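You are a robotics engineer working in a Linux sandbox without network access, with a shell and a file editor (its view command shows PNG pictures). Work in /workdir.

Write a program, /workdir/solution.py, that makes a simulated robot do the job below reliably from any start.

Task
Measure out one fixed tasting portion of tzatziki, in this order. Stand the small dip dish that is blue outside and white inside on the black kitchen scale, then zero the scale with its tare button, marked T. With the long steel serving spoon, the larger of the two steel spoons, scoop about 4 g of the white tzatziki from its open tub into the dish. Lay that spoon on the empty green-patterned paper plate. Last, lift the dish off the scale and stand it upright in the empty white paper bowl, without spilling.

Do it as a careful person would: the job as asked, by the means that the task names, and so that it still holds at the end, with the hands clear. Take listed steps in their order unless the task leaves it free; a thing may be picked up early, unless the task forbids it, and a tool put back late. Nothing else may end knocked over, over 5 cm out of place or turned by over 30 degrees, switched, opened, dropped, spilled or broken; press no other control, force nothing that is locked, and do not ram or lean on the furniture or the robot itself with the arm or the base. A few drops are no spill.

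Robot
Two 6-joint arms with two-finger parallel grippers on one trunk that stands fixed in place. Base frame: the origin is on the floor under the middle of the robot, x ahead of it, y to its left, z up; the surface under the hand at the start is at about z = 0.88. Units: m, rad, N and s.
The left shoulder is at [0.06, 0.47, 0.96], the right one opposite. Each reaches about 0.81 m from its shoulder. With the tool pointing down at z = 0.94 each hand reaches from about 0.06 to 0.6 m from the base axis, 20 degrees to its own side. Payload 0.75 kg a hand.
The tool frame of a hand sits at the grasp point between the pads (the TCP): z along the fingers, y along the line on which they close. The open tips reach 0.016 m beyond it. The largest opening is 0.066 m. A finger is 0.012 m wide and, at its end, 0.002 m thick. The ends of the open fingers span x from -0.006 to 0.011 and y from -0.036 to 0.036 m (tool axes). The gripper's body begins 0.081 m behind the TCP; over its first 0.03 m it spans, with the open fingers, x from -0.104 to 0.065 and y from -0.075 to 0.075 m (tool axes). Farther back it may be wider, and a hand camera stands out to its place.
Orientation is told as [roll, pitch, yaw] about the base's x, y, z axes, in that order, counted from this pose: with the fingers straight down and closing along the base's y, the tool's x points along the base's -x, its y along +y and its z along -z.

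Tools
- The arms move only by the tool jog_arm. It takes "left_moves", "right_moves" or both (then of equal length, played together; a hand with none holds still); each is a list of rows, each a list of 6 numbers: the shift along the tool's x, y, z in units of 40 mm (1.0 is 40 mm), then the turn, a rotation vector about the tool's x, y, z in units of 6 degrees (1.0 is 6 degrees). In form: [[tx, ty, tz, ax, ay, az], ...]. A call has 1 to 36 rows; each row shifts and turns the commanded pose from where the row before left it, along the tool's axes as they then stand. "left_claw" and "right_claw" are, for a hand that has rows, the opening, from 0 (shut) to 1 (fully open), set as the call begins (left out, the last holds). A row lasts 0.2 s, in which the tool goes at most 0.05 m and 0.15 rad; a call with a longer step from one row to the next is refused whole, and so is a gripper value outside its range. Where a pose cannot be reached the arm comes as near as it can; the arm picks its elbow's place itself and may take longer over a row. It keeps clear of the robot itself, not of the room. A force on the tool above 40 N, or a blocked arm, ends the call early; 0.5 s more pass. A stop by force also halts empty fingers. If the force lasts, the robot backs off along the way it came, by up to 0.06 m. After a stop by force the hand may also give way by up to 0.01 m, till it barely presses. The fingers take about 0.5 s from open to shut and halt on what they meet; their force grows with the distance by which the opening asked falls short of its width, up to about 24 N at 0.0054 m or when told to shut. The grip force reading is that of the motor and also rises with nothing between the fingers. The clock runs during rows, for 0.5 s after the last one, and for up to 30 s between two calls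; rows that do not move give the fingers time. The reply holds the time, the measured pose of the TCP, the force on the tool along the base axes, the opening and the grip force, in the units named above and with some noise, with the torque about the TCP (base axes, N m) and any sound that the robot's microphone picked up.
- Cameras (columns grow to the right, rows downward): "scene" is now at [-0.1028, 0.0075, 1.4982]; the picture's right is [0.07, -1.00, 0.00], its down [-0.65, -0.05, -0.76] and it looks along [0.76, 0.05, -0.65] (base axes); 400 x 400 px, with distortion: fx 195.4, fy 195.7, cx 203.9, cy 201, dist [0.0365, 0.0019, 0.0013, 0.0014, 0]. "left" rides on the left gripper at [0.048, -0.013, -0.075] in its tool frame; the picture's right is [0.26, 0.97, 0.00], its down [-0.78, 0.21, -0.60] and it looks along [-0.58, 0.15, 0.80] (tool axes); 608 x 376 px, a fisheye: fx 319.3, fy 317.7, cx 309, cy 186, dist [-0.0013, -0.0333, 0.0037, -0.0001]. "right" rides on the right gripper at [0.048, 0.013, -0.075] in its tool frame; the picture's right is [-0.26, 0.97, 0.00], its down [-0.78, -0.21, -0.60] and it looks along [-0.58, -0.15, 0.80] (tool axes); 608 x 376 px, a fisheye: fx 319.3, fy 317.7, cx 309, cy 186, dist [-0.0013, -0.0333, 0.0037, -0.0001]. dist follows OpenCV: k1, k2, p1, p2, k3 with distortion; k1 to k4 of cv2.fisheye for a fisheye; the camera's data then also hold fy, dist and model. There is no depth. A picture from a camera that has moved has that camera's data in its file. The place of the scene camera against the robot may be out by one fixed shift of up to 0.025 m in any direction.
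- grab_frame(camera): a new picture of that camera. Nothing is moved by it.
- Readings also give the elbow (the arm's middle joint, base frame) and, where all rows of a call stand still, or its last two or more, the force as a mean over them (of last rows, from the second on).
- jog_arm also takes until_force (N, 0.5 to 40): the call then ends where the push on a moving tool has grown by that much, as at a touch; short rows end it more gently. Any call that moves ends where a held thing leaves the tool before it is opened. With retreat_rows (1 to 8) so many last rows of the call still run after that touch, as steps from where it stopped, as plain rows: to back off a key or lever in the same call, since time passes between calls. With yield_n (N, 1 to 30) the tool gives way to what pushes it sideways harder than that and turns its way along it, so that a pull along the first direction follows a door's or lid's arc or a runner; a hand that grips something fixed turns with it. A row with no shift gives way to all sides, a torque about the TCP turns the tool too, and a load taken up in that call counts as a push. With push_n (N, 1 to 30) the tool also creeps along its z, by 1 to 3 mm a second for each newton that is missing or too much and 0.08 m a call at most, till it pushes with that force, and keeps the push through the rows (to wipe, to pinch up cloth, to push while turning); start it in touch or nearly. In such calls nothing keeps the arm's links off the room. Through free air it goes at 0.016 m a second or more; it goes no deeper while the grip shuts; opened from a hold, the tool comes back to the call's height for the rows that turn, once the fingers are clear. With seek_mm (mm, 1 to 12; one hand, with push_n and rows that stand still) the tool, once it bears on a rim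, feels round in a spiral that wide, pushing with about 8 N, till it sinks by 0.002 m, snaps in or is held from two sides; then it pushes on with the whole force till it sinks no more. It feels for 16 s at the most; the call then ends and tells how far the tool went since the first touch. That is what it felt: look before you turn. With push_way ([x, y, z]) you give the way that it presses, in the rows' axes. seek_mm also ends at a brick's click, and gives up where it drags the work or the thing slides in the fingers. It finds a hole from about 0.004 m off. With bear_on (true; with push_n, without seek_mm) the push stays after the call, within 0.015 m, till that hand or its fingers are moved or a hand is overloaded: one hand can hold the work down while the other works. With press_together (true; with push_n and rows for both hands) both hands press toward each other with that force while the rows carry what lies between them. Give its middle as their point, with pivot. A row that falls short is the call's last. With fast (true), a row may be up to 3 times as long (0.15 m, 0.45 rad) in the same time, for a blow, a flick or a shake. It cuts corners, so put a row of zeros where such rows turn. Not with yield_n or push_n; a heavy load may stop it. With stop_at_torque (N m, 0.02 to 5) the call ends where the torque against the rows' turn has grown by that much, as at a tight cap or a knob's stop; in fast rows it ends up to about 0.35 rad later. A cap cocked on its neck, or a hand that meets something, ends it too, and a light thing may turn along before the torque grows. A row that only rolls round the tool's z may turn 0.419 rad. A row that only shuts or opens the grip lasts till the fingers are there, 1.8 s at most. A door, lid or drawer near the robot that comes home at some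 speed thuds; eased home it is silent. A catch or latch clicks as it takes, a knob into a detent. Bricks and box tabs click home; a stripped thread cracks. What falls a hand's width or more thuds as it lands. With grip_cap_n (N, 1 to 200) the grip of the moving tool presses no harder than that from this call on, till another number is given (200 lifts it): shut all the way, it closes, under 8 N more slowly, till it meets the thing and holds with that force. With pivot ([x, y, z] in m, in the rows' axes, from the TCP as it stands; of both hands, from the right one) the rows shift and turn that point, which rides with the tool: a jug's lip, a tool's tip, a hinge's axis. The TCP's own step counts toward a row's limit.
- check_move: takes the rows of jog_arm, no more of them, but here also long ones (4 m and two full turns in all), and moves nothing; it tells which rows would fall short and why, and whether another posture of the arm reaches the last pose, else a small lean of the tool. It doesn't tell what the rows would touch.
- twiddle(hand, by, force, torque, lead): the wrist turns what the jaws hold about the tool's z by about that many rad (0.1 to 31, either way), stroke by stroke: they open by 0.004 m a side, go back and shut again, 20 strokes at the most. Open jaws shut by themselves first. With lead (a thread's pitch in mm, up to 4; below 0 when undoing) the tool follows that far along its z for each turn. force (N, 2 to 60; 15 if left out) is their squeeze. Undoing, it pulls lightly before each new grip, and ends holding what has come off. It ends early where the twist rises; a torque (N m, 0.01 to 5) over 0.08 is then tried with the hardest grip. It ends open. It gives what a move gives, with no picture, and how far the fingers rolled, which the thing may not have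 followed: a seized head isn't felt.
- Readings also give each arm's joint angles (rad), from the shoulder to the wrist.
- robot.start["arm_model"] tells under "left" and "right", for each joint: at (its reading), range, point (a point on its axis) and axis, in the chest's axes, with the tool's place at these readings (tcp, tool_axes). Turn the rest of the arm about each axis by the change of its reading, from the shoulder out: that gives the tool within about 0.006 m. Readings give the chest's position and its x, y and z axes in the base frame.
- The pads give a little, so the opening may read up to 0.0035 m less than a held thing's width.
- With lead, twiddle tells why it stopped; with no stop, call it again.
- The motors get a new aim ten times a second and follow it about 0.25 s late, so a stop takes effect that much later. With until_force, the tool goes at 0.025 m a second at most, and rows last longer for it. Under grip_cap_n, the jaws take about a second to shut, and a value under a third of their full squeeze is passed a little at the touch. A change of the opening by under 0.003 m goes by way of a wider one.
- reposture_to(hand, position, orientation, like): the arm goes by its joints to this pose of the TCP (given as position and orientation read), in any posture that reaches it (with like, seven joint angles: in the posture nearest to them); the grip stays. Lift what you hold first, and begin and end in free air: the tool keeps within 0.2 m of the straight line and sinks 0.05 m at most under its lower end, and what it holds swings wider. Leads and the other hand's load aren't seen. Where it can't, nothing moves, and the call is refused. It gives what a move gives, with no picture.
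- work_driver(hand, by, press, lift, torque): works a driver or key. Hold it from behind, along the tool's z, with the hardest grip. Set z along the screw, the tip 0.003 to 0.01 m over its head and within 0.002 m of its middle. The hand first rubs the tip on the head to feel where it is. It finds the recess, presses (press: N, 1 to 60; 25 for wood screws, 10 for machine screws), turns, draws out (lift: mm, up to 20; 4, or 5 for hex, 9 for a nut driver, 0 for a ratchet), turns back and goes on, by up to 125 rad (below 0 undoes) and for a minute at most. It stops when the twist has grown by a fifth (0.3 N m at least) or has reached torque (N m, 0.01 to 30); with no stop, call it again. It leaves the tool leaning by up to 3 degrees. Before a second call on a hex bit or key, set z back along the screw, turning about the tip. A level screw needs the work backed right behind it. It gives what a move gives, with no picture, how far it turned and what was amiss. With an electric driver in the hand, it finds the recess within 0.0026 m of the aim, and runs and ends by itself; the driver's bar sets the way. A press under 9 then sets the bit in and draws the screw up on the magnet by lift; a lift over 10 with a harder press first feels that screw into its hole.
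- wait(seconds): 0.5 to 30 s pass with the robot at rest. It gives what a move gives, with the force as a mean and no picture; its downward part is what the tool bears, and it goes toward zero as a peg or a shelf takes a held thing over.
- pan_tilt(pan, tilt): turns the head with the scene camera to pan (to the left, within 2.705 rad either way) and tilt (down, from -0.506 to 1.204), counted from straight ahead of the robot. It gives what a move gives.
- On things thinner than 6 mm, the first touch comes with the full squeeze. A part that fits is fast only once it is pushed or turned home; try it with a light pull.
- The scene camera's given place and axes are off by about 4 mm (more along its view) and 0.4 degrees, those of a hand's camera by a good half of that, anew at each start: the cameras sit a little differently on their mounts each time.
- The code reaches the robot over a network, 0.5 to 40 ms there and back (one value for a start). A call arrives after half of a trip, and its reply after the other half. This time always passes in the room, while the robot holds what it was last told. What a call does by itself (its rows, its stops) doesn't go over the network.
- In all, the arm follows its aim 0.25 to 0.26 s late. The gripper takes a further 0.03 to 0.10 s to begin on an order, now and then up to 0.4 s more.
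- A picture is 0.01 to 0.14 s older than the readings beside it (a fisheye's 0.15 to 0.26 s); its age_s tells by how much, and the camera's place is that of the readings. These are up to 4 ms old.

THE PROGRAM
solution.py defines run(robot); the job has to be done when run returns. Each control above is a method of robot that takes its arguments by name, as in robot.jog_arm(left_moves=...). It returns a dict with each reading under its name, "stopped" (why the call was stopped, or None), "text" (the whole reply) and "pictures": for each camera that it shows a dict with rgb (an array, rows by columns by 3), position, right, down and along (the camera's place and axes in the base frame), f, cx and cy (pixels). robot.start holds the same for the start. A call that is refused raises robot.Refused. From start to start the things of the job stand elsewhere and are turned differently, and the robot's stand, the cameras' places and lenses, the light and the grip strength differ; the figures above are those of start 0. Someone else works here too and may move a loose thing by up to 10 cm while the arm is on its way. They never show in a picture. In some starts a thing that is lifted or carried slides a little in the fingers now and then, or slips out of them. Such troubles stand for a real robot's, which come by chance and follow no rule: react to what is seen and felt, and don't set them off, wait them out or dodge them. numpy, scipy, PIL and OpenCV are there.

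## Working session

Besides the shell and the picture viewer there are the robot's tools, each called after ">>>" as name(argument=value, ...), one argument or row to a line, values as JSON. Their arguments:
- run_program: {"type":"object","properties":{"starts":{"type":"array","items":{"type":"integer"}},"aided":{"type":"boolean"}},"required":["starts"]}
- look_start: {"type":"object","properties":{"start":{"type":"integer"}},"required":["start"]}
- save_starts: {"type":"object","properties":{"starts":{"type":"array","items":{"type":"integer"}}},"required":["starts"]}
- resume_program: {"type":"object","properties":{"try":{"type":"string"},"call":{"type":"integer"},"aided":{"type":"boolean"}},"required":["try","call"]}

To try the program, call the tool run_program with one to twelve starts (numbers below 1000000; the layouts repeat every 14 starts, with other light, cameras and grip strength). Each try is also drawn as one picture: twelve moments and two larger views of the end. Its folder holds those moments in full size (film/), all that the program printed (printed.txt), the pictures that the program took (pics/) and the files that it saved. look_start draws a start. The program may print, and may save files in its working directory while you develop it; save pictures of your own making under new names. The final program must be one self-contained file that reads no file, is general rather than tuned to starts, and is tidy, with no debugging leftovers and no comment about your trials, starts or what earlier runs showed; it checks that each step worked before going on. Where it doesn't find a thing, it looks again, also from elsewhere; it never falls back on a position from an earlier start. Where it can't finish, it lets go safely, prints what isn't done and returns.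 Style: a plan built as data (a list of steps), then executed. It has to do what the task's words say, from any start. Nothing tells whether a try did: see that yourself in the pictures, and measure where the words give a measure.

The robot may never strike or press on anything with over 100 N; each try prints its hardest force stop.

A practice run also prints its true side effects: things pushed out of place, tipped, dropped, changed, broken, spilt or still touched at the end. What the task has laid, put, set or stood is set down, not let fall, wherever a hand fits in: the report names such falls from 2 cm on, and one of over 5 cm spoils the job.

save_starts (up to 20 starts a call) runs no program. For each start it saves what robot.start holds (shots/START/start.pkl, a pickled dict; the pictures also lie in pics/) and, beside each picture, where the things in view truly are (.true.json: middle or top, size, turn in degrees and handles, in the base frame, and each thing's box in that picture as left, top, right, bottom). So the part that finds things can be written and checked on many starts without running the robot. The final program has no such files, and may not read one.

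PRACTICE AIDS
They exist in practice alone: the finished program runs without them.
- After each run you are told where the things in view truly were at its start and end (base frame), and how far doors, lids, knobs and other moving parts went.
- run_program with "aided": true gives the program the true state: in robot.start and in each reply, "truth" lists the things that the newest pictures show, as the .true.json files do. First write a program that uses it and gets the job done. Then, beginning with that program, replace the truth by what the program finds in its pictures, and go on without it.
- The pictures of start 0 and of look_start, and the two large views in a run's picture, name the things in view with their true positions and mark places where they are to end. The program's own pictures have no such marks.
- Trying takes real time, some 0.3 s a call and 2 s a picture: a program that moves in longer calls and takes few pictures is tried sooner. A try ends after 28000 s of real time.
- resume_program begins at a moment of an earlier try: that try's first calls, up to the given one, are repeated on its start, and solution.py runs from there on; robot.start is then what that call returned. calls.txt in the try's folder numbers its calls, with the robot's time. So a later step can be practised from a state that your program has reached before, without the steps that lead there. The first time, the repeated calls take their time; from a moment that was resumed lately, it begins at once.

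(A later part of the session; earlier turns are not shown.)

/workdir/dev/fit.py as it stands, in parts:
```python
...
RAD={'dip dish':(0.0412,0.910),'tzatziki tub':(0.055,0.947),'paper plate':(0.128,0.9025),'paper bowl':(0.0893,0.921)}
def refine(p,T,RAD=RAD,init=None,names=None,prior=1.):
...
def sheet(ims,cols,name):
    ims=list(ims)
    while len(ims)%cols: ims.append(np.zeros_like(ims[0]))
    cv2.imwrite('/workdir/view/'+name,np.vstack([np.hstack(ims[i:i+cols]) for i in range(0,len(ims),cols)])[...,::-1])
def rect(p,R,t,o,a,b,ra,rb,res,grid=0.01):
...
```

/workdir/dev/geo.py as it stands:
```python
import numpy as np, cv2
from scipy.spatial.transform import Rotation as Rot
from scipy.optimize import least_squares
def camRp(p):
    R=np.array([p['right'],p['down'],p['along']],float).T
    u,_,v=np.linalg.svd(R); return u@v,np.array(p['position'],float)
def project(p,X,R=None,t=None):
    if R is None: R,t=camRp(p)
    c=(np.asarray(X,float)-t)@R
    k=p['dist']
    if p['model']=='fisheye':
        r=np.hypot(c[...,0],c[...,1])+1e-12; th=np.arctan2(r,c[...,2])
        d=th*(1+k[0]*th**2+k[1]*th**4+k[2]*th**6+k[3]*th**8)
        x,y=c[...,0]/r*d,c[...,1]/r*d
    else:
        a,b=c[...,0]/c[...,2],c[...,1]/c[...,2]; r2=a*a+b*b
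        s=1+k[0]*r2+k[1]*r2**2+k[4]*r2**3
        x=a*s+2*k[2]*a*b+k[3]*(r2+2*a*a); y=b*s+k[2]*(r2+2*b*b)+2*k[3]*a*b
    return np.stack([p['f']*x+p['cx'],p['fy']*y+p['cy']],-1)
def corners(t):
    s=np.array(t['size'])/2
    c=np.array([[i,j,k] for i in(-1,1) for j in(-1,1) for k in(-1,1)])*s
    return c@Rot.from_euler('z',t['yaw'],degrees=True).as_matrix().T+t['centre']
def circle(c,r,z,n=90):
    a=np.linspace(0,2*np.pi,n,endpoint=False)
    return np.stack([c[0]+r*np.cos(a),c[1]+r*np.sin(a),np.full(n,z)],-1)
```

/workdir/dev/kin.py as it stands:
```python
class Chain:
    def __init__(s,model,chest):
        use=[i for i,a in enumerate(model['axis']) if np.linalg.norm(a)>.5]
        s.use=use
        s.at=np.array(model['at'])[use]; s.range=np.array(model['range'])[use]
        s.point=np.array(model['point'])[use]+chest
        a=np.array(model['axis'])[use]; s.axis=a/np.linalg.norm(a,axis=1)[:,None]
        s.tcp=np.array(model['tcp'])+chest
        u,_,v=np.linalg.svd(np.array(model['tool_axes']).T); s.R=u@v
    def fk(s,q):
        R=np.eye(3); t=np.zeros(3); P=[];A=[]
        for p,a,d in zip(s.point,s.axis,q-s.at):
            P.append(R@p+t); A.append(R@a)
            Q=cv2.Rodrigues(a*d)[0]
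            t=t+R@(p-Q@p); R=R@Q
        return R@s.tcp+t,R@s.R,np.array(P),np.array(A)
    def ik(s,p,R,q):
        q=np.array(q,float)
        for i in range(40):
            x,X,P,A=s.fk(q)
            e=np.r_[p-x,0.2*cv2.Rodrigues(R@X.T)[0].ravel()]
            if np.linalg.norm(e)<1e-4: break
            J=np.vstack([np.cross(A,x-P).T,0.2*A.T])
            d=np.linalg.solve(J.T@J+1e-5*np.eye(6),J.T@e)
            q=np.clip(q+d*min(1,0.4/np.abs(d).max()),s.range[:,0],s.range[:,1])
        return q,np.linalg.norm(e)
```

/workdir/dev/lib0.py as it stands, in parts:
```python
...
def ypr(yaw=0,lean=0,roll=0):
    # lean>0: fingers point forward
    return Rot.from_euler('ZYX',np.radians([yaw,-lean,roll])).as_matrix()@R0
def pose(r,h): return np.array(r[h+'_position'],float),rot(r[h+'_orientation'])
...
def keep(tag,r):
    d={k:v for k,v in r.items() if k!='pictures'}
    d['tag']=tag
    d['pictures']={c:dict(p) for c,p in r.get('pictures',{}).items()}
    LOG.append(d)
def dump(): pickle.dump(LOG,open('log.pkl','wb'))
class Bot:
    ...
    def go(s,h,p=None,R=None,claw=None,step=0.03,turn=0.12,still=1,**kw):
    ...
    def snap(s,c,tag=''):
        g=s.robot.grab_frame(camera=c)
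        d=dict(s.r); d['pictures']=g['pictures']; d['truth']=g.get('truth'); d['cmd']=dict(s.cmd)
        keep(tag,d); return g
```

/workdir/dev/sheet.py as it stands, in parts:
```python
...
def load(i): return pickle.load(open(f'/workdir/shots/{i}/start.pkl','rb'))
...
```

View /workdir/view/a.png

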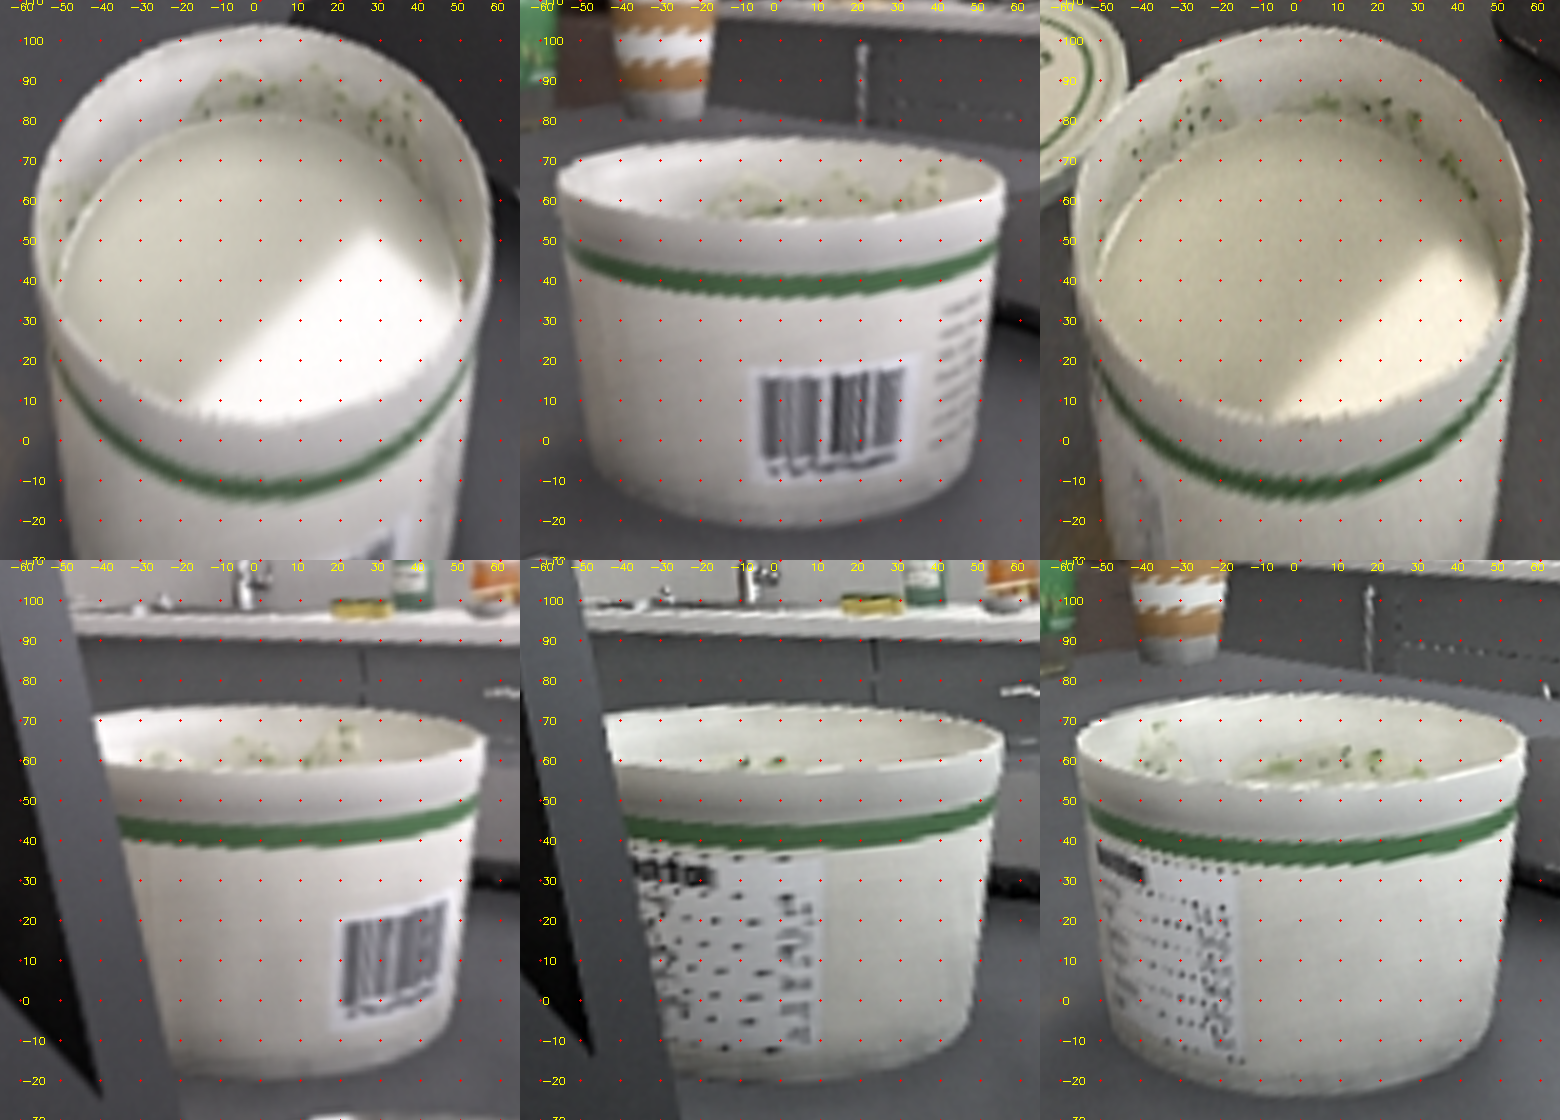

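View /workdir/view/b.png

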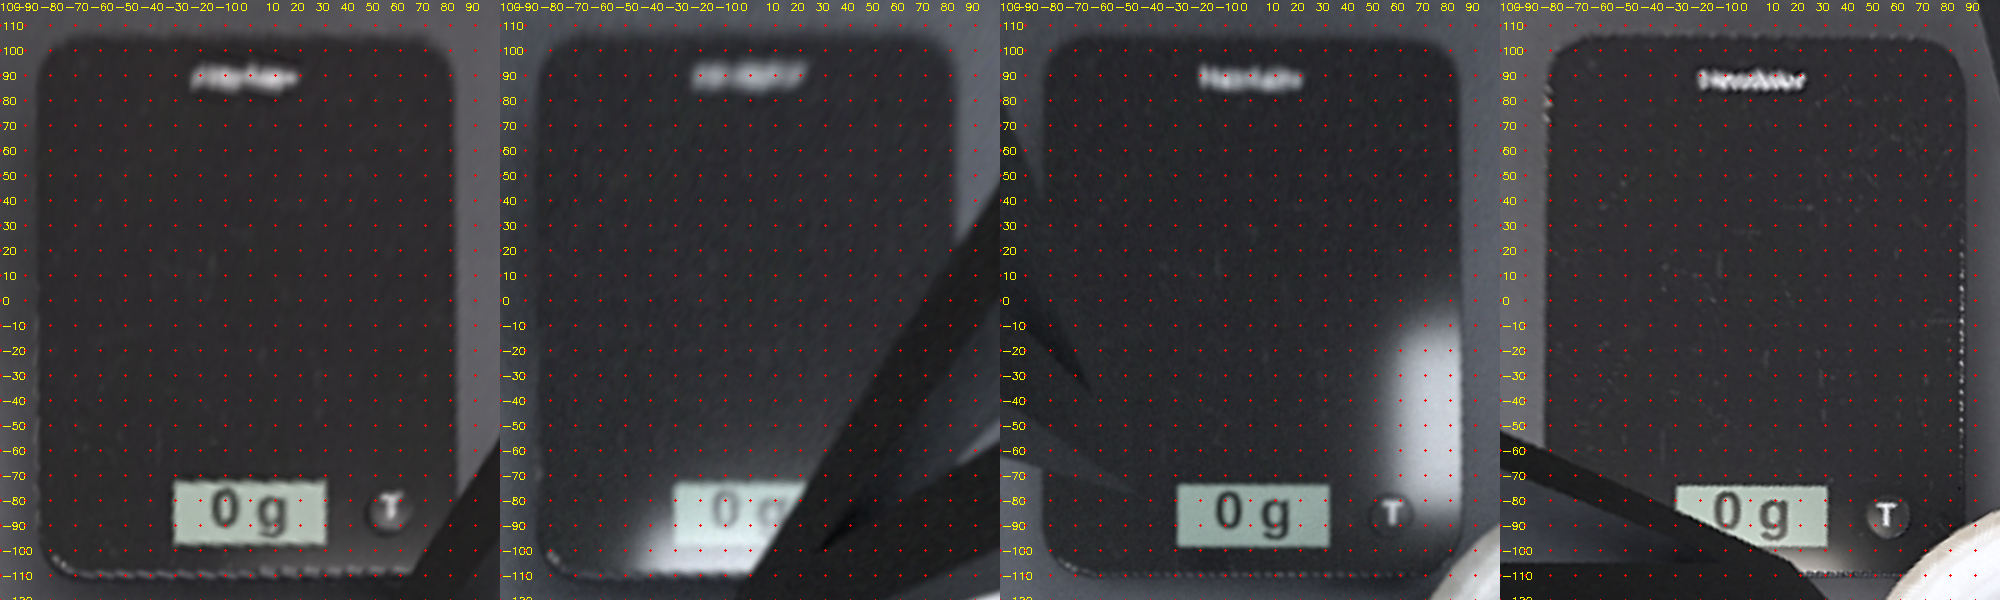

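```bash
cd /workdir; python3 - <<'E'
import sys; sys.path.insert(0,'/workdir/dev')
from fit import *
exec(open('/workdir/dev/lib0.py').read()); exec(open('/workdir/dev/kin.py').read())
np.set_printoptions(precision=0,suppress=True,linewidth=200)
for run in (0,1):
  L=pickle.load(open(f'/workdir/runs/003_start{run}/log.pkl','rb'))
  for h,idx in [('right',range(1,11)),('left',range(17,26))]:
    c=Chain(L[0]['arm_model'][h],np.array(L[0]['chest position'])); qp=c.at
    for i in idx:
        d=L[i]; q=np.array(d[h+'_joint angles'])[c.use]
        qc,e=c.ik(*d['cmd'][h],q)
        print(h,'move',(qc-qp)*1000,'err',(q-qc)*1000); qp=qc
E
```

```text
right move [ 211.  262. -336.    1.   64.  213.] err [ 1. -7.  4. -3.  2.  1.]
right move [ -32.  -89.  369.   -0. -280.  -32.] err [ 9. 33. -6. -6. -1. 10.]
right move [-88.  73.  26.   0. -99. -88.] err [  7. -14.   1.  -6.   0.   8.]
right move [   0.  -29.  -92.   -1.  121. -785.] err [ 4. 15.  8. -3. -4.  9.]
right move [ 121.   48.  -73.   -1.   25. -665.] err [ 0. -9.  4. -3. -2.  4.]
right move [-346.   44. -303.    1.  259. 1225.] err [  4. -13.  10.  -1.  -4.   0.]
right move [ -84. -113.  442.   -0. -329.  -84.] err [ 4. 27.  6.  1. -5.  5.]
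right move [-54. 117. -45.  -0. -72. -54.] err [  1. -13.  12.   2.   1.   2.]
right move [ -66. -179. -132.   -1.  311. -852.] err [-0. 26.  2.  5.  0. -0.]
right move [ -74. -302.  581.  213. -769. -175.] err [ 0. 19.  1.  7.  1. -3.]
left move [-125.    4. -139.   -2.  122. -123.] err [ -5. -18.  20.   8.  -8.  -4.]
left move [  -0.  -14.  355.   -0. -341.   -0.] err [-1. -3. -8.  6.  5. -2.]
left move [-34.  44. -23. 270. 201. -45.] err [  6. -17.  11.  -3.  -7.   3.]
left move [ 250. -137.  418. -846. -658.  550.] err [-3. 14. -6.  5.  7. -3.]
left move [-380.  355. -631.  577.  429. -669.] err [ -0. -22.  24.   6. -13.  -4.]
left move [ -372.  -220.   439.   560.  -360. -2191.] err [ -2.   6.   6.   8.  -2. -10.]
left move [ 148. -324.  432.   25. -163.   66.] err [-11.  14.  -2.   7.   7. -21.]
left move [ 304.  263. -766. -595.  525. 1421.] err [ -8. -10.  11.   7.  -3.  -9.]
left move [-114.  239. -361.   20.  122. -114.] err [ 1. -7.  2.  3.  4.  2.]
right move [  93.  230. -318.   -1.   77.   94.] err [-1. -1. -7. -3.  1.  2.]
right move [ -27. -115.  417.   -0. -302.  -27.] err [ 4. 30. -7. -3.  3.  3.]
right move [ -86.   62.   38.    0. -100.  -86.] err [  9.  -4. -17.  -1.   8.   9.]
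right move [   0.  -24.  -96.   -1.  121. -785.] err [ 4. 19.  3.  2.  0. 10.]
right move [ 113.   63. -101.   -1.   38. -672.] err [ -1. -12.   5.  -2.   4.   5.]
right move [-325. -185.   52.    1.  132. 1246.] err [ -1.  20.  14.   4. -11.  -9.]
right move [ -85.  -94.  403.   -0. -309.  -85.] err [ 2. 18.  5.  5. -4. -2.]
right move [-64. 113. -24.  -0. -89. -64.] err [  3. -10.   6.   7.   0.  -3.]
right move [ -67. -199. -131.   -1.  329. -852.] err [-3. 18.  5.  9.  1. -6.]
right move [ -63. -294.  529.  167. -739. -145.] err [-2. 17. -4. 10.  7. -9.]
left move [ -29. -133.   55.   -2.   65.  -27.] err [  2. -17.  10.  -3.  -1.   2.]
left move [   0.   -0.  335.    0. -335.   -0.] err [  4. -15.  -7.  -3.   6.   2.]
left move [-39.  39. -12. 289. 171. -66.] err [  3. -21.   5.  -4.  -2.   3.]
left move [ 283.  -92.  351. -879. -544.  598.] err [ 1.  9. -2. -4.  1.  5.]
left move [-433.  285. -505.  589.  306. -720.] err [  3. -12.   9.  -1.  -5.   6.]
left move [ -396.  -234.   436.   575.  -359. -2257.] err [-0.  5. -2.  9. -9. -8.]
left move [ 192. -318.  379.   -0. -145.  141.] err [-10.  19.  -4.  14.  -1. -18.]
left move [ 304.  285. -760. -602.  544. 1434.] err [ -1. -13.  10.   0.  -8.  -2.]
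left move [-128.  224. -314.   23.   88. -131.] err [  1. -28.  26.   1.  -6.   3.]
```

```bash
cd /workdir; python3 - <<'E'
import sys; sys.path.insert(0,'/workdir/dev')
from fit import *
O={(o[0],o[1]):o for o in pickle.load(open('/workdir/dev/t1.pkl','rb'))}
ims=[]
for k in [(0,22),(1,22),(2,22)]:
    _,_,h,d,T,b=O[k]; c=np.array(T['dip dish']['centre']); R,t=b[-2:]
    v=c-t; v[2]=0; v/=np.linalg.norm(v); a=np.array([v[1],-v[0],0])
    ims.append(rect(d['pictures'][h],R,t,[c[0],c[1],0.88],a,[0,0,1],(-.05,.05),(-.015,.05),.0002))
    print(k,np.linalg.norm((c-t)[:2]),t[2]-.88)
top=np.hstack(ims); ims=[]
for k in [(0,22),(1,22)]:
    _,_,h,d,T,b=O[k]; c=np.array(T['paper bowl']['centre']); R,t=b[-2:]
    v=c-t; v[2]=0; v/=np.linalg.norm(v); a=np.array([v[1],-v[0],0])
    ims.append(rect(d['pictures'][h],R,t,[c[0],c[1],0.88],a,[0,0,1],(-.1125,.1125),(-.015,.07),.0003))
mid=np.hstack(ims)[:,:1500]; ims=[]
for k,n,z,r in [((0,11),'paper bowl',.883,.1),((0,0),'dip dish',.885,.05),((0,16),'paper plate',.883,.14)]:
    _,_,h,d,T,b=O[k]; c=np.array(T[n]['centre']); R,t=b[-2:]
    ims.append(rect(d['pictures'][h],R,t,[c[0],c[1],z],[0,-1,0],[1,0,0],(-r,r),(-r,r),r/250,grid=.02 if r>.06 else .01)[:500,:500])
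cv2.imwrite('view/a.png',np.vstack([top[:,:1500],mid,np.hstack(ims)])[...,::-1])
E
```

```text
(0, 22) 0.35391161760797746 0.10959647517646409
(1, 22) 0.32431775956190745 0.10927918552307858
(2, 22) 0.3046278295866999 0.11441947442574418
```

View /workdir/view/a.png

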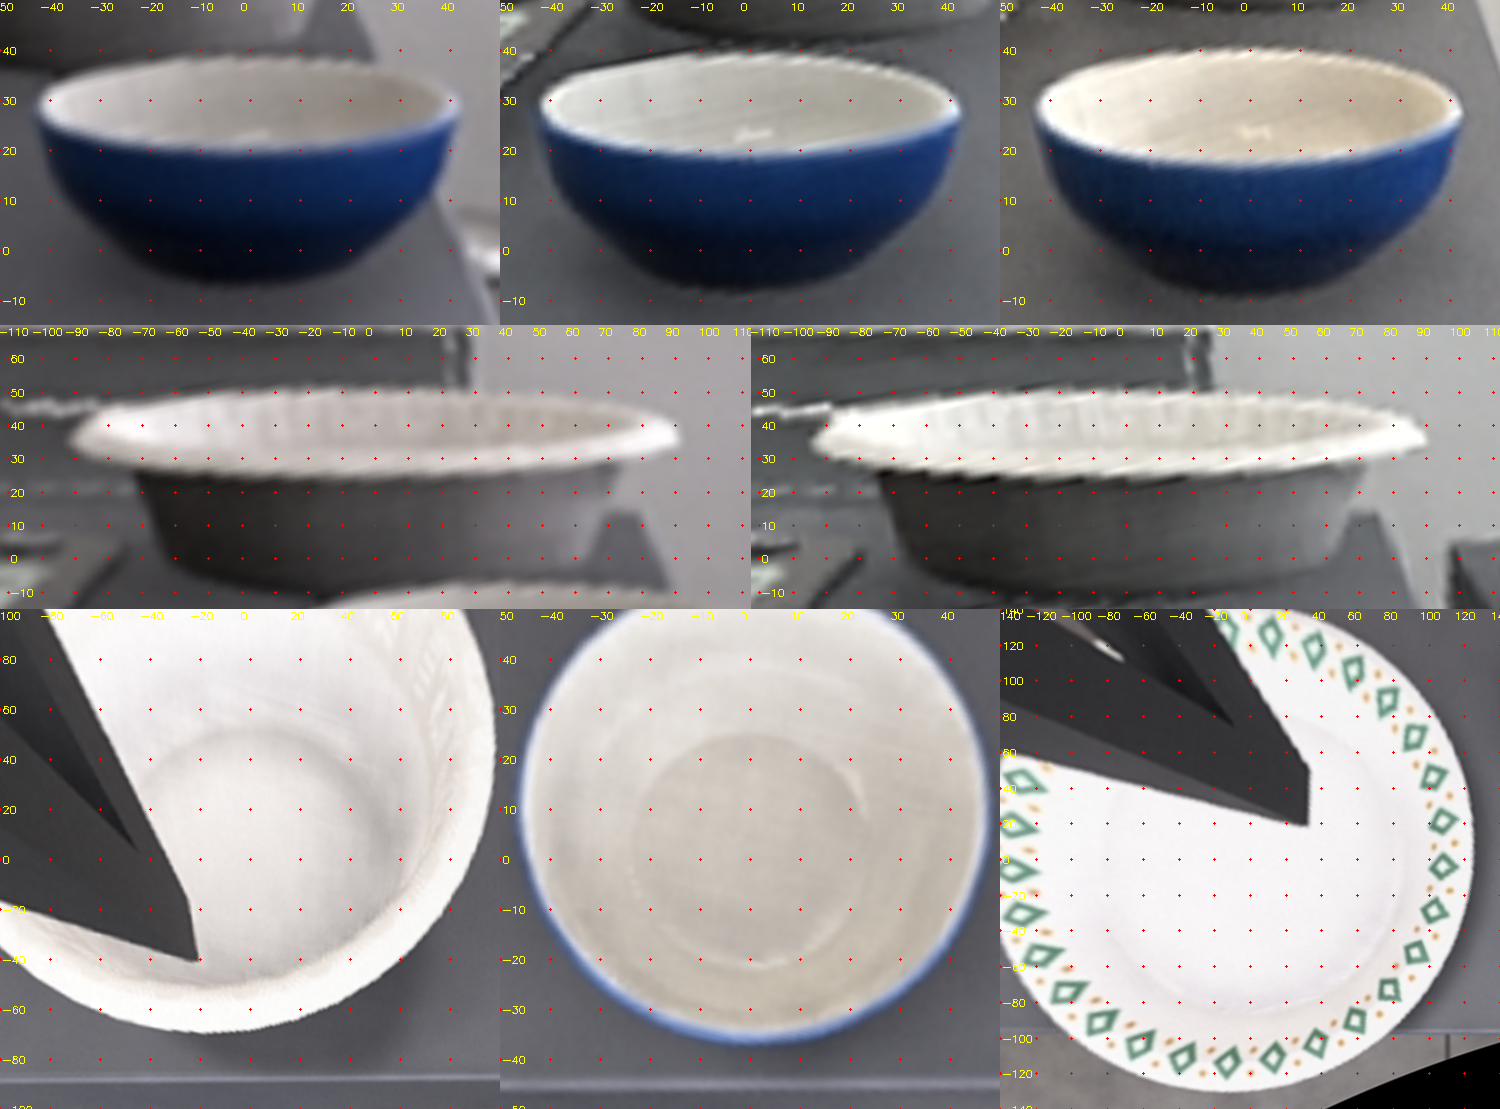

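```bash
cd /workdir; cat > dev/mk.sh <<'E'
#!/bin/bash
cd /workdir
( cat dev/lib0.py dev/kin.py dev/geo.py; grep -v "^import sys\|^from geo" dev/fit.py; cat dev/lib1.py dev/$1 ) > solution.py
python3 -m py_compile solution.py
E
chmod +x dev/mk.sh
cat > dev/lib1.py <<'E'
np.set_printoptions(precision=3,suppress=True,linewidth=200)
def Ry(d): return Rot.from_euler('y',d,degrees=True).as_matrix()
def Rz(d): return Rot.from_euler('z',d,degrees=True).as_matrix()
def Rx(d): return Rot.from_euler('x',d,degrees=True).as_matrix()
RAD['paper bowl']=(0.0893,0.917); RAD['dip dish']=(0.0415,0.909); RAD['tzatziki tub']=(0.055,0.946)
class Aid(Bot):
    def __init__(s,robot):
        Bot.__init__(s,robot); s.T={}; s.note(robot.start)
        s.E={h:np.eye(3) for h in s.cmd}; s.d={h:np.zeros(3) for h in s.cmd}; s.x={h:None for h in s.cmd}
    def note(s,r):
        for t in r.get('truth') or []: s.T[t['name']]=t
    def true(s,h):
        p,R=pose(s.r,h); return p+s.d[h],s.E[h]@R
    def cal(s,h,names=None):
        g=s.snap(h); s.note(g); p=g['pictures'][h]
        b=refine(p,s.T,names=names)
        if b is None or b[0]<90: print('cal poor'); return
        R,t=b[-2:]; R_,t_=camRp(p); tp,_=pose(s.r,h)
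        s.E[h]=R@R_.T; s.d[h]=t+s.E[h]@(tp-t_)-tp
        print('cal',h,b[0],np.degrees(b[1][:3]),s.d[h]*1000)
    def to(s,h,p,R,n=0,tol=.0015,**kw):
        pm=np.array(p)-s.d[h]; Rm=s.E[h].T@R
        s.go(h,pm,Rm,**kw); kw.pop('claw',None)
        for i in range(n):
            q,Q=pose(s.r,h); rv=Rot.from_matrix(Rm@Q.T).as_rotvec()
            if np.linalg.norm(pm-q)<tol and np.linalg.norm(rv)<.008: break
            c,C=s.cmd[h]; s.go(h,c+.8*(pm-q),Rot.from_rotvec(.8*rv).as_matrix()@C,**kw)
        q,Q=pose(s.r,h); print('  settled',(q-pm)*1000,np.degrees(Rot.from_matrix(Q@Rm.T).as_rotvec()))
    def grip(s,h,c,**kw):
        s.go(h,claw=c,still=5,**kw)
    def tell(s,*names,cam='scene'):
        s.note(s.snap(cam))
        for n in names: print('   TRUTH',{k:v for k,v in s.T[n].items() if k not in('size','box')})
E
cat > dev/e3.py <<'E'
def run(robot):
    b=Aid(robot); T=b.T; keep('start',robot.start)
    try: body(b,T)
    finally: dump()
def body(b,T):
    V=np.array
    dish=V(T['dip dish']['centre']); sc=V(T['kitchen scale']['centre']); pan=V(T['kitchen scale pan']['top'])
    b.cal('left'); b.go('left',[0.25,0.3,1.1],ypr())
    b.go('right',[dish[0]-.04,dish[1],1.03],ypr()); b.cal('right')
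    G=Rz(0)@Ry(-17)@ypr(90)
    g=V([dish[0]-.040,dish[1],0.88+.029])
    b.to('right',g-G[:,2]*.06,G,claw=.45,n=2); b.snap('right')
    b.to('right',g,G,n=3,step=.015); b.snap('right')
    b.grip('right',0); b.tell('dip dish',cam='right')
    b.to('right',g+[0,0,.07],G,step=.015); b.tell('dip dish',cam='right')
    g=V([pan[0]-.040,pan[1],0.898+.029])
    b.to('right',g+[0,0,.05],G,n=2); b.tell('dip dish',cam='right')
    b.to('right',g,G,n=3,step=.01); b.tell('dip dish',cam='right')
    b.grip('right',.35); b.to('right',g-G[:,2]*.06,G,step=.015); b.tell('dip dish',cam='right')
    bt=V(T['kitchen scale tare button']['handles'][0])
    G=ypr(0,10)
    b.to('right',bt+[-.03,.03,.12],G,claw=1); b.cal('right',['paper bowl','tzatziki tub'])
    b.to('right',bt-G[:,2]*.035,G,claw=0,n=3); b.snap('right')
    b.to('right',bt-G[:,2]*.022,G,n=3); b.snap('right')
    for i in range(4):
        c,C=b.cmd['right']; b.go('right',c+[0,0,-.004],C); b.note(b.r); print(T['kitchen scale tare button']['now'])
    b.snap('right')
    b.to('right',bt+[-.03,.03,.12],G); b.grip('right',1); b.snap('right')
    b.go('right',[0.3,-0.35,1.1],ypr())
    # spoon
    sp=V(T['serving spoon']['centre']); sp[2]=.88
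    b.go('left',sp+[-.05,0,.15],ypr(0,10)); b.cal('left')
    G=ypr(0,45); gl=V([-.075,0,.017])
    g=sp+gl
    b.to('left',g+[0,0,.05],G,claw=.6,n=2); b.cal('left')
    b.to('left',g+[0,0,.01],G,n=3,step=.015); b.snap('left')
    b.to('left',g,G,n=3,step=.01); b.snap('left')
    b.grip('left',0); b.tell('serving spoon',cam='left')
    b.to('left',g+[0,0,.1],G,step=.015,n=2); b.tell('serving spoon',cam='left'); b.tell('serving spoon')
E
dev/mk.sh e3.py
```

```text
(no output)
```

>>> run_program(
  starts=[0],
  aided=true,
)

```text
start 0: the program ran to its end; ended at 83 s after 70 calls; force stops 4, the hardest at 40 N; side effects: spare plate was pushed out of place; spare plate is still touched; picture: runs/004_start0/film.png
truly, at the start (base frame, m): dip dish middle [0.316, -0.06, 0.895], turned 111.0 degrees; kitchen scale pan top [0.548, -0.15, 0.898], turned -90.0 degrees; kitchen scale tare button middle [0.444, -0.205, 0.899], slid to -0.0 (shut 0.0, open 0.002); serving spoon middle [0.365, 0.133, 0.89], turned 0.0 degrees; tzatziki tub middle [0.544, 0.027, 0.914], turned -4.0 degrees; paper plate middle [0.368, 0.309, 0.891], turned 1.0 degrees; paper bowl middle [0.36, -0.29, 0.901], turned -90.0 degrees; kitchen scale middle [0.53, -0.15, 0.889], turned -90.0 degrees
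truly, at the end (base frame, m): dip dish middle [0.542, -0.148, 0.913], turned 114.0 degrees; kitchen scale pan top [0.548, -0.15, 0.898], turned -90.0 degrees; serving spoon middle [0.365, 0.133, 0.89], turned 0.0 degrees; tzatziki tub middle [0.544, 0.027, 0.914], turned -4.0 degrees; paper plate middle [0.467, 0.389, 0.907], turned 2.0 degrees; paper bowl middle [0.366, -0.32, 0.901], turned -90.0 degrees; tzatziki tub lid middle [0.75, 0.1, 0.885], turned -90.0 degrees; kitchen scale middle [0.53, -0.15, 0.889], turned -90.0 degrees
truly, parts that move: kitchen scale tare button slides from 0 (shut) to 2 (open) mm: -0 at the start, -0 to -0 on the way, -0 at the end
  0.4] F [1.1, -1.5, 4.8] w 0.04 0.0
left t 57.4 to [0.285 0.124 0.942] err mm [ 1.5 -1.1  6. ] deg [-1.  -0.3  0.2] F [0.4, -5.3, 5.2] w 0.04 0.1
  settled [-0.978 -0.136 -0.995] [-0.141  0.059 -0.173]
cal left 123 [  2.579   3.321 -11.891] [-201.346 -139.475   54.061]
STOP stopped in row 19 (left hand): the force on the tool passed its limit at 40 N (the readings are from after the stop); the commanded pose is now the measured one
left t 63.6 to [0.492 0.269 0.862] err mm [  6.1 -10.9  35.7] deg [-0.1 -4.  -2.8] F [-16.8, 4.9, 26.5] w 0.0414 7.3
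STOP stopped in row 3 (left hand): the force on the tool passed its limit at 40 N (the readings are from after the stop); the commanded pose is now the measured one
left t 66.0 to [0.493 0.27  0.862] err mm [  7.  -11.   35.8] deg [ 0.1 -4.  -3. ] F [-5.3, -0.5, 23.2] w 0.0414 8.4
  settled [  8.854 -13.675  44.961] [ 0.205 -5.029 -3.757]
STOP stopped in row 3 (left hand): the force on the tool passed its limit at 40 N (the readings are from after the stop); the commanded pose is now the measured one
left t 69.5 to [0.494 0.27  0.854] err mm [  9.5 -11.   43.3] deg [-0.2 -4.9 -2.4] F [-12.2, 6.6, 32.5] w 0.0419 11.5
STOP stopped in row 3 (left hand): the force on the tool passed its limit at 40 N (the readings are from after the stop); the commanded pose is now the measured one
left t 72.3 to [0.494 0.27  0.854] err mm [ 10.7 -11.1  43.6] deg [-0.4 -5.1 -2.6] F [-7.6, 1.7, 34.8] w 0.0421 8.5
  settled [ 13.254 -13.875  54.761] [-0.254 -6.403 -3.348]
left t 78.8 to [0.494 0.27  0.854] err mm [ 11.1 -11.1  43.5] deg [-0.2 -5.1 -2.4] F [-9.0, 5.1, 31.9] w 0.0413 22.3
   TRUTH {'name': 'serving spoon', 'centre': [0.365, 0.133, 0.89], 'yaw': 0.0, 'tilt': 0, 'foot_top_z': [0.879, 0.902], 'handles': [[0.327, 0.133, 0.89]]}
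left t 80.8 to [0.491 0.272 0.943] err mm [-3.1  1.5 -9.3] deg [ 1.5  0.7 -1.1] F [-1.2, 0.2, -6.1] w 0.0276 23.9
left t 81.8 to [0.494 0.271 0.95 ] err mm [ -2.4   2.9 -10.2] deg [ 1.6  1.2 -0.8] F [1.8, -3.4, -2.2] w 0.027 24.3
left t 82.7 to [0.494 0.27  0.953] err mm [ -1.4   3.7 -10.9] deg [ 1.7  1.2 -0.7] F [3.9, -3.6, -3.7] w 0.0269 23.8
  settled [ 0.954  1.125 -1.239] [0.094 0.197 0.125]
   TRUTH {'name': 'serving spoon', 'centre': [0.365, 0.133, 0.89], 'yaw': 0.0, 'tilt': 0, 'foot_top_z': [0.879, 0.902], 'handles': [[0.327, 0.133, 0.89]]}
   TRUTH {'name': 'serving spoon', 'centre': [0.365, 0.133, 0.89], 'yaw': 0.0, 'tilt': 0, 'foot_top_z': [0.879, 0.902], 'handles': [[0.327, 0.133, 0.89]]}
```

```bash
cd /workdir; grep -v "^right t.*F.*w 0.06\|^left t" runs/004_start0/printed.txt | cut -c1-190 | head -75; cat runs/004_start0/calls.txt | tr '\n' ';' | sed 's/jog_arm/j/g; s/grab_frame/G/g'; cat > dev/show.py <<'E'
import sys; sys.path.insert(0,'/workdir/dev')
from fit import *
L=pickle.load(open(f'/workdir/runs/{sys.argv[1]}/log.pkl','rb'))
idx=eval(sys.argv[2]) if len(sys.argv)>2 else range(1,len(L))
ims=[]
for i in idx:
    im=list(L[i]['pictures'].values())[0]['rgb']
    if im.shape[0]==400: im=cv2.resize(im[110:265,80:330],(608,376),interpolation=cv2.INTER_CUBIC)
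    im=im.copy(); cv2.putText(im,f"{i} {L[i].get('tag','')}",(5,20),0,.6,(255,255,0),2); ims.append(im)
sheet(ims,3,sys.argv[3] if len(sys.argv)>3 else 'a.png'); print(len(L))
E
python3 dev/show.py 004_start0 "range(3,15)"
```

```text
cal left 248 [ 1.661  1.962 -0.504] [ 4.44   8.131 -1.136]
cal right 211 [-1.302 -0.466  0.877] [ 5.022 -4.768  1.653]
right t 8.0 to [ 0.253 -0.055  0.965] err mm [  1.    0.1 -11.4] deg [-1.5  0.1 -0.4] F [6.8, 17.6, 0.4] w 0.03 0.0
right t 8.9 to [ 0.253 -0.055  0.974] err mm [  0.3   0.3 -12.2] deg [-1.7  0.1 -0.2] F [4.8, 17.5, -0.4] w 0.03 0.1
right t 9.8 to [ 0.253 -0.056  0.976] err mm [ -0.3   0.3 -11.9] deg [-1.7  0.1 -0.1] F [4.8, 17.5, -0.2] w 0.03 0.1
  settled [-0.735  0.032 -0.325] [-0.095  0.024  0.149]
right t 11.7 to [ 0.271 -0.055  0.907] err mm [-0.5  1.6  5.1] deg [ 0.5 -0.4 -0.1] F [0.5, 2.3, 5.4] w 0.03 0.0
right t 12.6 to [ 0.271 -0.057  0.903] err mm [-0.5  1.4  6.4] deg [ 0.6 -0.7 -0.2] F [-1.0, 1.4, 6.9] w 0.03 0.0
right t 13.7 to [ 0.271 -0.057  0.901] err mm [-0.9  1.2  5.2] deg [ 0.6 -0.9 -0.2] F [-0.2, 1.9, 7.0] w 0.03 0.1
  settled [-0.478 -0.168 -0.747] [ 0.073 -0.265 -0.029]
right t 15.7 to [ 0.271 -0.057  0.901] err mm [-0.3  0.3  4.3] deg [ 0.6 -0.7 -0.4] F [-2.4, -5.0, 3.3] w 0.0084 24.1
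   TRUTH {'name': 'dip dish', 'centre': [0.317, -0.06, 0.895], 'yaw': 112.0, 'tilt': 0, 'foot_top_z': [0.88, 0.91]}
right t 17.6 to [ 0.271 -0.055  0.977] err mm [  0.1  -1.4 -17.2] deg [-2.1  0.5 -0.2] F [1.0, 0.7, -8.8] w 0.0082 24.4
  settled [  0.122  -1.368 -17.247] [-2.149  0.518 -0.193]
   TRUTH {'name': 'dip dish', 'centre': [0.317, -0.061, 0.945], 'yaw': 112.0, 'tilt': 6, 'foot_top_z': [0.926, 0.965]}
right t 20.2 to [ 0.503 -0.145  0.975] err mm [-0.4  1.8  3. ] deg [ 0.2  0.1 -0. ] F [-16.6, -14.5, -5.9] w 0.0082 24.1
right t 21.1 to [ 0.503 -0.147  0.973] err mm [0.5 2.3 3.9] deg [ 0.3  0.2 -0.2] F [3.6, 3.2, 4.7] w 0.0082 24.1
right t 22.1 to [ 0.503 -0.147  0.972] err mm [ 0.2  1.8 -0. ] deg [ 0.3  0.6 -0.3] F [5.4, 6.7, 4.8] w 0.0082 23.5
  settled [-0.178 -0.368 -3.647] [-0.031  0.424 -0.128]
   TRUTH {'name': 'dip dish', 'centre': [0.546, -0.149, 0.954], 'yaw': 112.0, 'tilt': 7, 'foot_top_z': [0.933, 0.975]}
right t 23.8 to [ 0.503 -0.145  0.925] err mm [1.4 1.2 7.6] deg [ 0.4 -0.2 -0.1] F [1.4, 1.8, 6.6] w 0.0082 23.7
right t 24.8 to [ 0.502 -0.146  0.919] err mm [2. 2. 8.] deg [ 0.8 -0.5 -0.2] F [2.7, 1.8, 7.6] w 0.0082 23.8
right t 25.7 to [ 0.501 -0.147  0.918] err mm [2.6 2.7 9.1] deg [ 1.1 -0.8 -0.3] F [-1.0, -1.2, 7.0] w 0.0082 23.8
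right t 26.6 to [ 0.501 -0.148  0.917] err mm [2.7 3.  9.8] deg [ 1.1 -1.1  0.2] F [-3.6, -2.4, 3.5] w 0.0082 23.5
  settled [0.222 0.432 1.053] [ 0.015 -0.378  0.484]
   TRUTH {'name': 'dip dish', 'centre': [0.547, -0.147, 0.913], 'yaw': 114.0, 'tilt': 1, 'foot_top_z': [0.898, 0.929]}
right t 29.0 to [ 0.501 -0.148  0.917] err mm [ 2.7  3.9 10. ] deg [ 1.2 -1.1  0.3] F [-1.7, -1.1, -1.6] w 0.0232 0.1
right t 30.8 to [ 0.485 -0.145  0.983] err mm [ -0.2  -3.3 -20.1] deg [-1.4  1.8 -0.2] F [2.1, 0.4, -8.3] w 0.0232 0.0
  settled [ -0.235  -3.268 -20.125] [-1.383  1.766 -0.177]
   TRUTH {'name': 'dip dish', 'centre': [0.542, -0.148, 0.913], 'yaw': 114.0, 'tilt': 0, 'foot_top_z': [0.898, 0.928]}
  settled [  3.422   0.932 -11.047] [-0.891  0.714  0.037]
cal poor
right t 36.3 to [ 0.433 -0.2    0.934] err mm [2.2 2.1 7.3] deg [ 0.4 -0.6 -0. ] F [-0.3, 1.4, 6.8] w 0.0 18.4
right t 37.2 to [ 0.431 -0.202  0.928] err mm [2.  1.6 6.8] deg [ 0.7 -0.7  0. ] F [-1.7, -1.1, 3.4] w 0.0 18.4
  settled [ 0.2   -0.068  0.985] [ 0.394 -0.169  0.078]
right t 38.2 to [ 0.435 -0.2    0.921] err mm [1.4 1.1 7.2] deg [ 0.6 -0.4  0. ] F [1.3, 1.6, 6.3] w 0.0 18.9
right t 39.2 to [ 0.434 -0.201  0.915] err mm [2.3 1.9 6.2] deg [ 0.9 -0.4  0.1] F [-0.9, -0.6, 5.8] w 0.0 18.8
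right t 40.1 to [ 0.433 -0.202  0.915] err mm [1.5 0.4 3. ] deg [ 0.7 -0.4  0.1] F [-0.2, 0.0, 2.5] w 0.0 19.0
right t 41.1 to [ 0.434 -0.201  0.917] err mm [-0.  -1.6  0.4] deg [0.3 0.  0.2] F [-10.8, -8.4, -2.1] w 0.0 19.1
  settled [-1.657 -2.268 -3.212] [-0.387  0.419  0.061]
right t 42.1 to [ 0.434 -0.201  0.913] err mm [ 0.8 -1.2  4.5] deg [ 0.4 -0.2  0.2] F [-2.9, -3.4, 3.6] w 0.0 19.2
-0.0
right t 43.0 to [ 0.434 -0.201  0.909] err mm [1.3 0.1 7.4] deg [ 0.5 -0.4  0.2] F [-1.1, -3.6, 5.6] w 0.0 19.2
-0.0
right t 43.9 to [ 0.434 -0.201  0.905] err mm [1.7 0.4 9.5] deg [ 0.6 -0.6  0.2] F [0.2, 0.1, 12.1] w 0.0 18.9
-0.0
right t 44.9 to [ 0.434 -0.201  0.901] err mm [ 1.9  0.5 13.4] deg [ 0.6 -0.7  0.2] F [-0.6, -0.3, 19.2] w 0.0 19.4
-0.0
right t 46.6 to [ 0.409 -0.17   1.019] err mm [  1.5  -1.  -13.5] deg [-1.   1.2  0. ] F [2.2, 1.6, -8.2] w 0.0 18.8
  settled [  1.522  -0.968 -13.547] [-0.996  1.231  0.023]
cal left 148 [ 1.544  1.785 -0.292] [ 2.122  9.664 -2.095]
  settled [-0.978 -0.136 -0.995] [-0.141  0.059 -0.173]
cal left 123 [  2.579   3.321 -11.891] [-201.346 -139.475   54.061]
STOP stopped in row 19 (left hand): the force on the tool passed its limit at 40 N (the readings are from after the stop); the commanded pose is now the measured one
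STOP stopped in row 3 (left hand): the force on the tool passed its limit at 40 N (the readings are from after the stop); the commanded pose is now the measured one
  settled [  8.854 -13.675  44.961] [ 0.205 -5.029 -3.757]
STOP stopped in row 3 (left hand): the force on the tool passed its limit at 40 N (the readings are from after the stop); the commanded pose is now the measured one
STOP stopped in row 3 (left hand): the force on the tool passed its limit at 40 N (the readings are from after the stop); the commanded pose is now the measured one
  settled [ 13.254 -13.875  54.761] [-0.254 -6.403 -3.348]
   TRUTH {'name': 'serving spoon', 'centre': [0.365, 0.133, 0.89], 'yaw': 0.0, 'tilt': 0, 'foot_top_z': [0.879, 0.902], 'handles': [[0.327, 0.133, 0.89]]}
  settled [ 0.954  1.125 -1.239] [0.094 0.197 0.125]
   TRUTH {'name': 'serving spoon', 'centre': [0.365, 0.133, 0.89], 'yaw': 0.0, 'tilt': 0, 'foot_top_z': [0.879, 0.902], 'handles': [[0.327, 0.133, 0.89]]}
   TRUTH {'name': 'serving spoon', 'centre': [0.365, 0.133, 0.89], 'yaw': 0.0, 'tilt': 0, 'foot_top_z': [0.879, 0.902], 'handles': [[0.327, 0.133, 0.89]]}
1 0.1 s G;2 2.4 s j;3 4.2 s j;4 4.2 s G;5 8.0 s j;6 8.9 s j;7 9.8 s j;8 9.9 s G;9 11.7 s j;10 12.6 s j;11 13.7 s j;12 13.7 s G;13 15.7 s j;14 15.7 s G;15 17.6 s j;16 17.6 s G;17 20.2 s j;18 21.1 s j;19 22.1 s j;20 22.1 s G;21 23.8 s j;22 24.8 s j;23 25.7 s j;24 26.6 s j;25 26.7 s G;26 29.0 s j;27 30.8 s j;28 30.8 s G;29 34.3 s j;30 34.3 s G;31 36.3 s j;32 37.2 s j;33 37.2 s G;34 38.2 s j;35 39.2 s j;36 40.1 s j;37 41.1 s j;38 41.1 s G;39 42.1 s j;40 43.0 s j;41 43.9 s j;42 44.9 s j;43 44.9 s G;44 46.6 s j;45 48.8 s j;46 48.8 s G;47 51.1 s j;48 53.3 s j;49 53.3 s G;50 55.5 s j;51 56.4 s j;52 57.4 s j;53 57.4 s G;54 62.3 s j;55 63.6 s j;56 64.7 s j;57 66.0 s j;58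 66.0 s G;59 67.2 s j;60 69.5 s j;61 70.5 s j;62 72.3 s j;63 72.3 s G;64 78.8 s j;65 78.9 s G;66 80.8 s j;67 81.8 s j;68 82.7 s j;69 82.7 s G;70 82.8 s G;22
```

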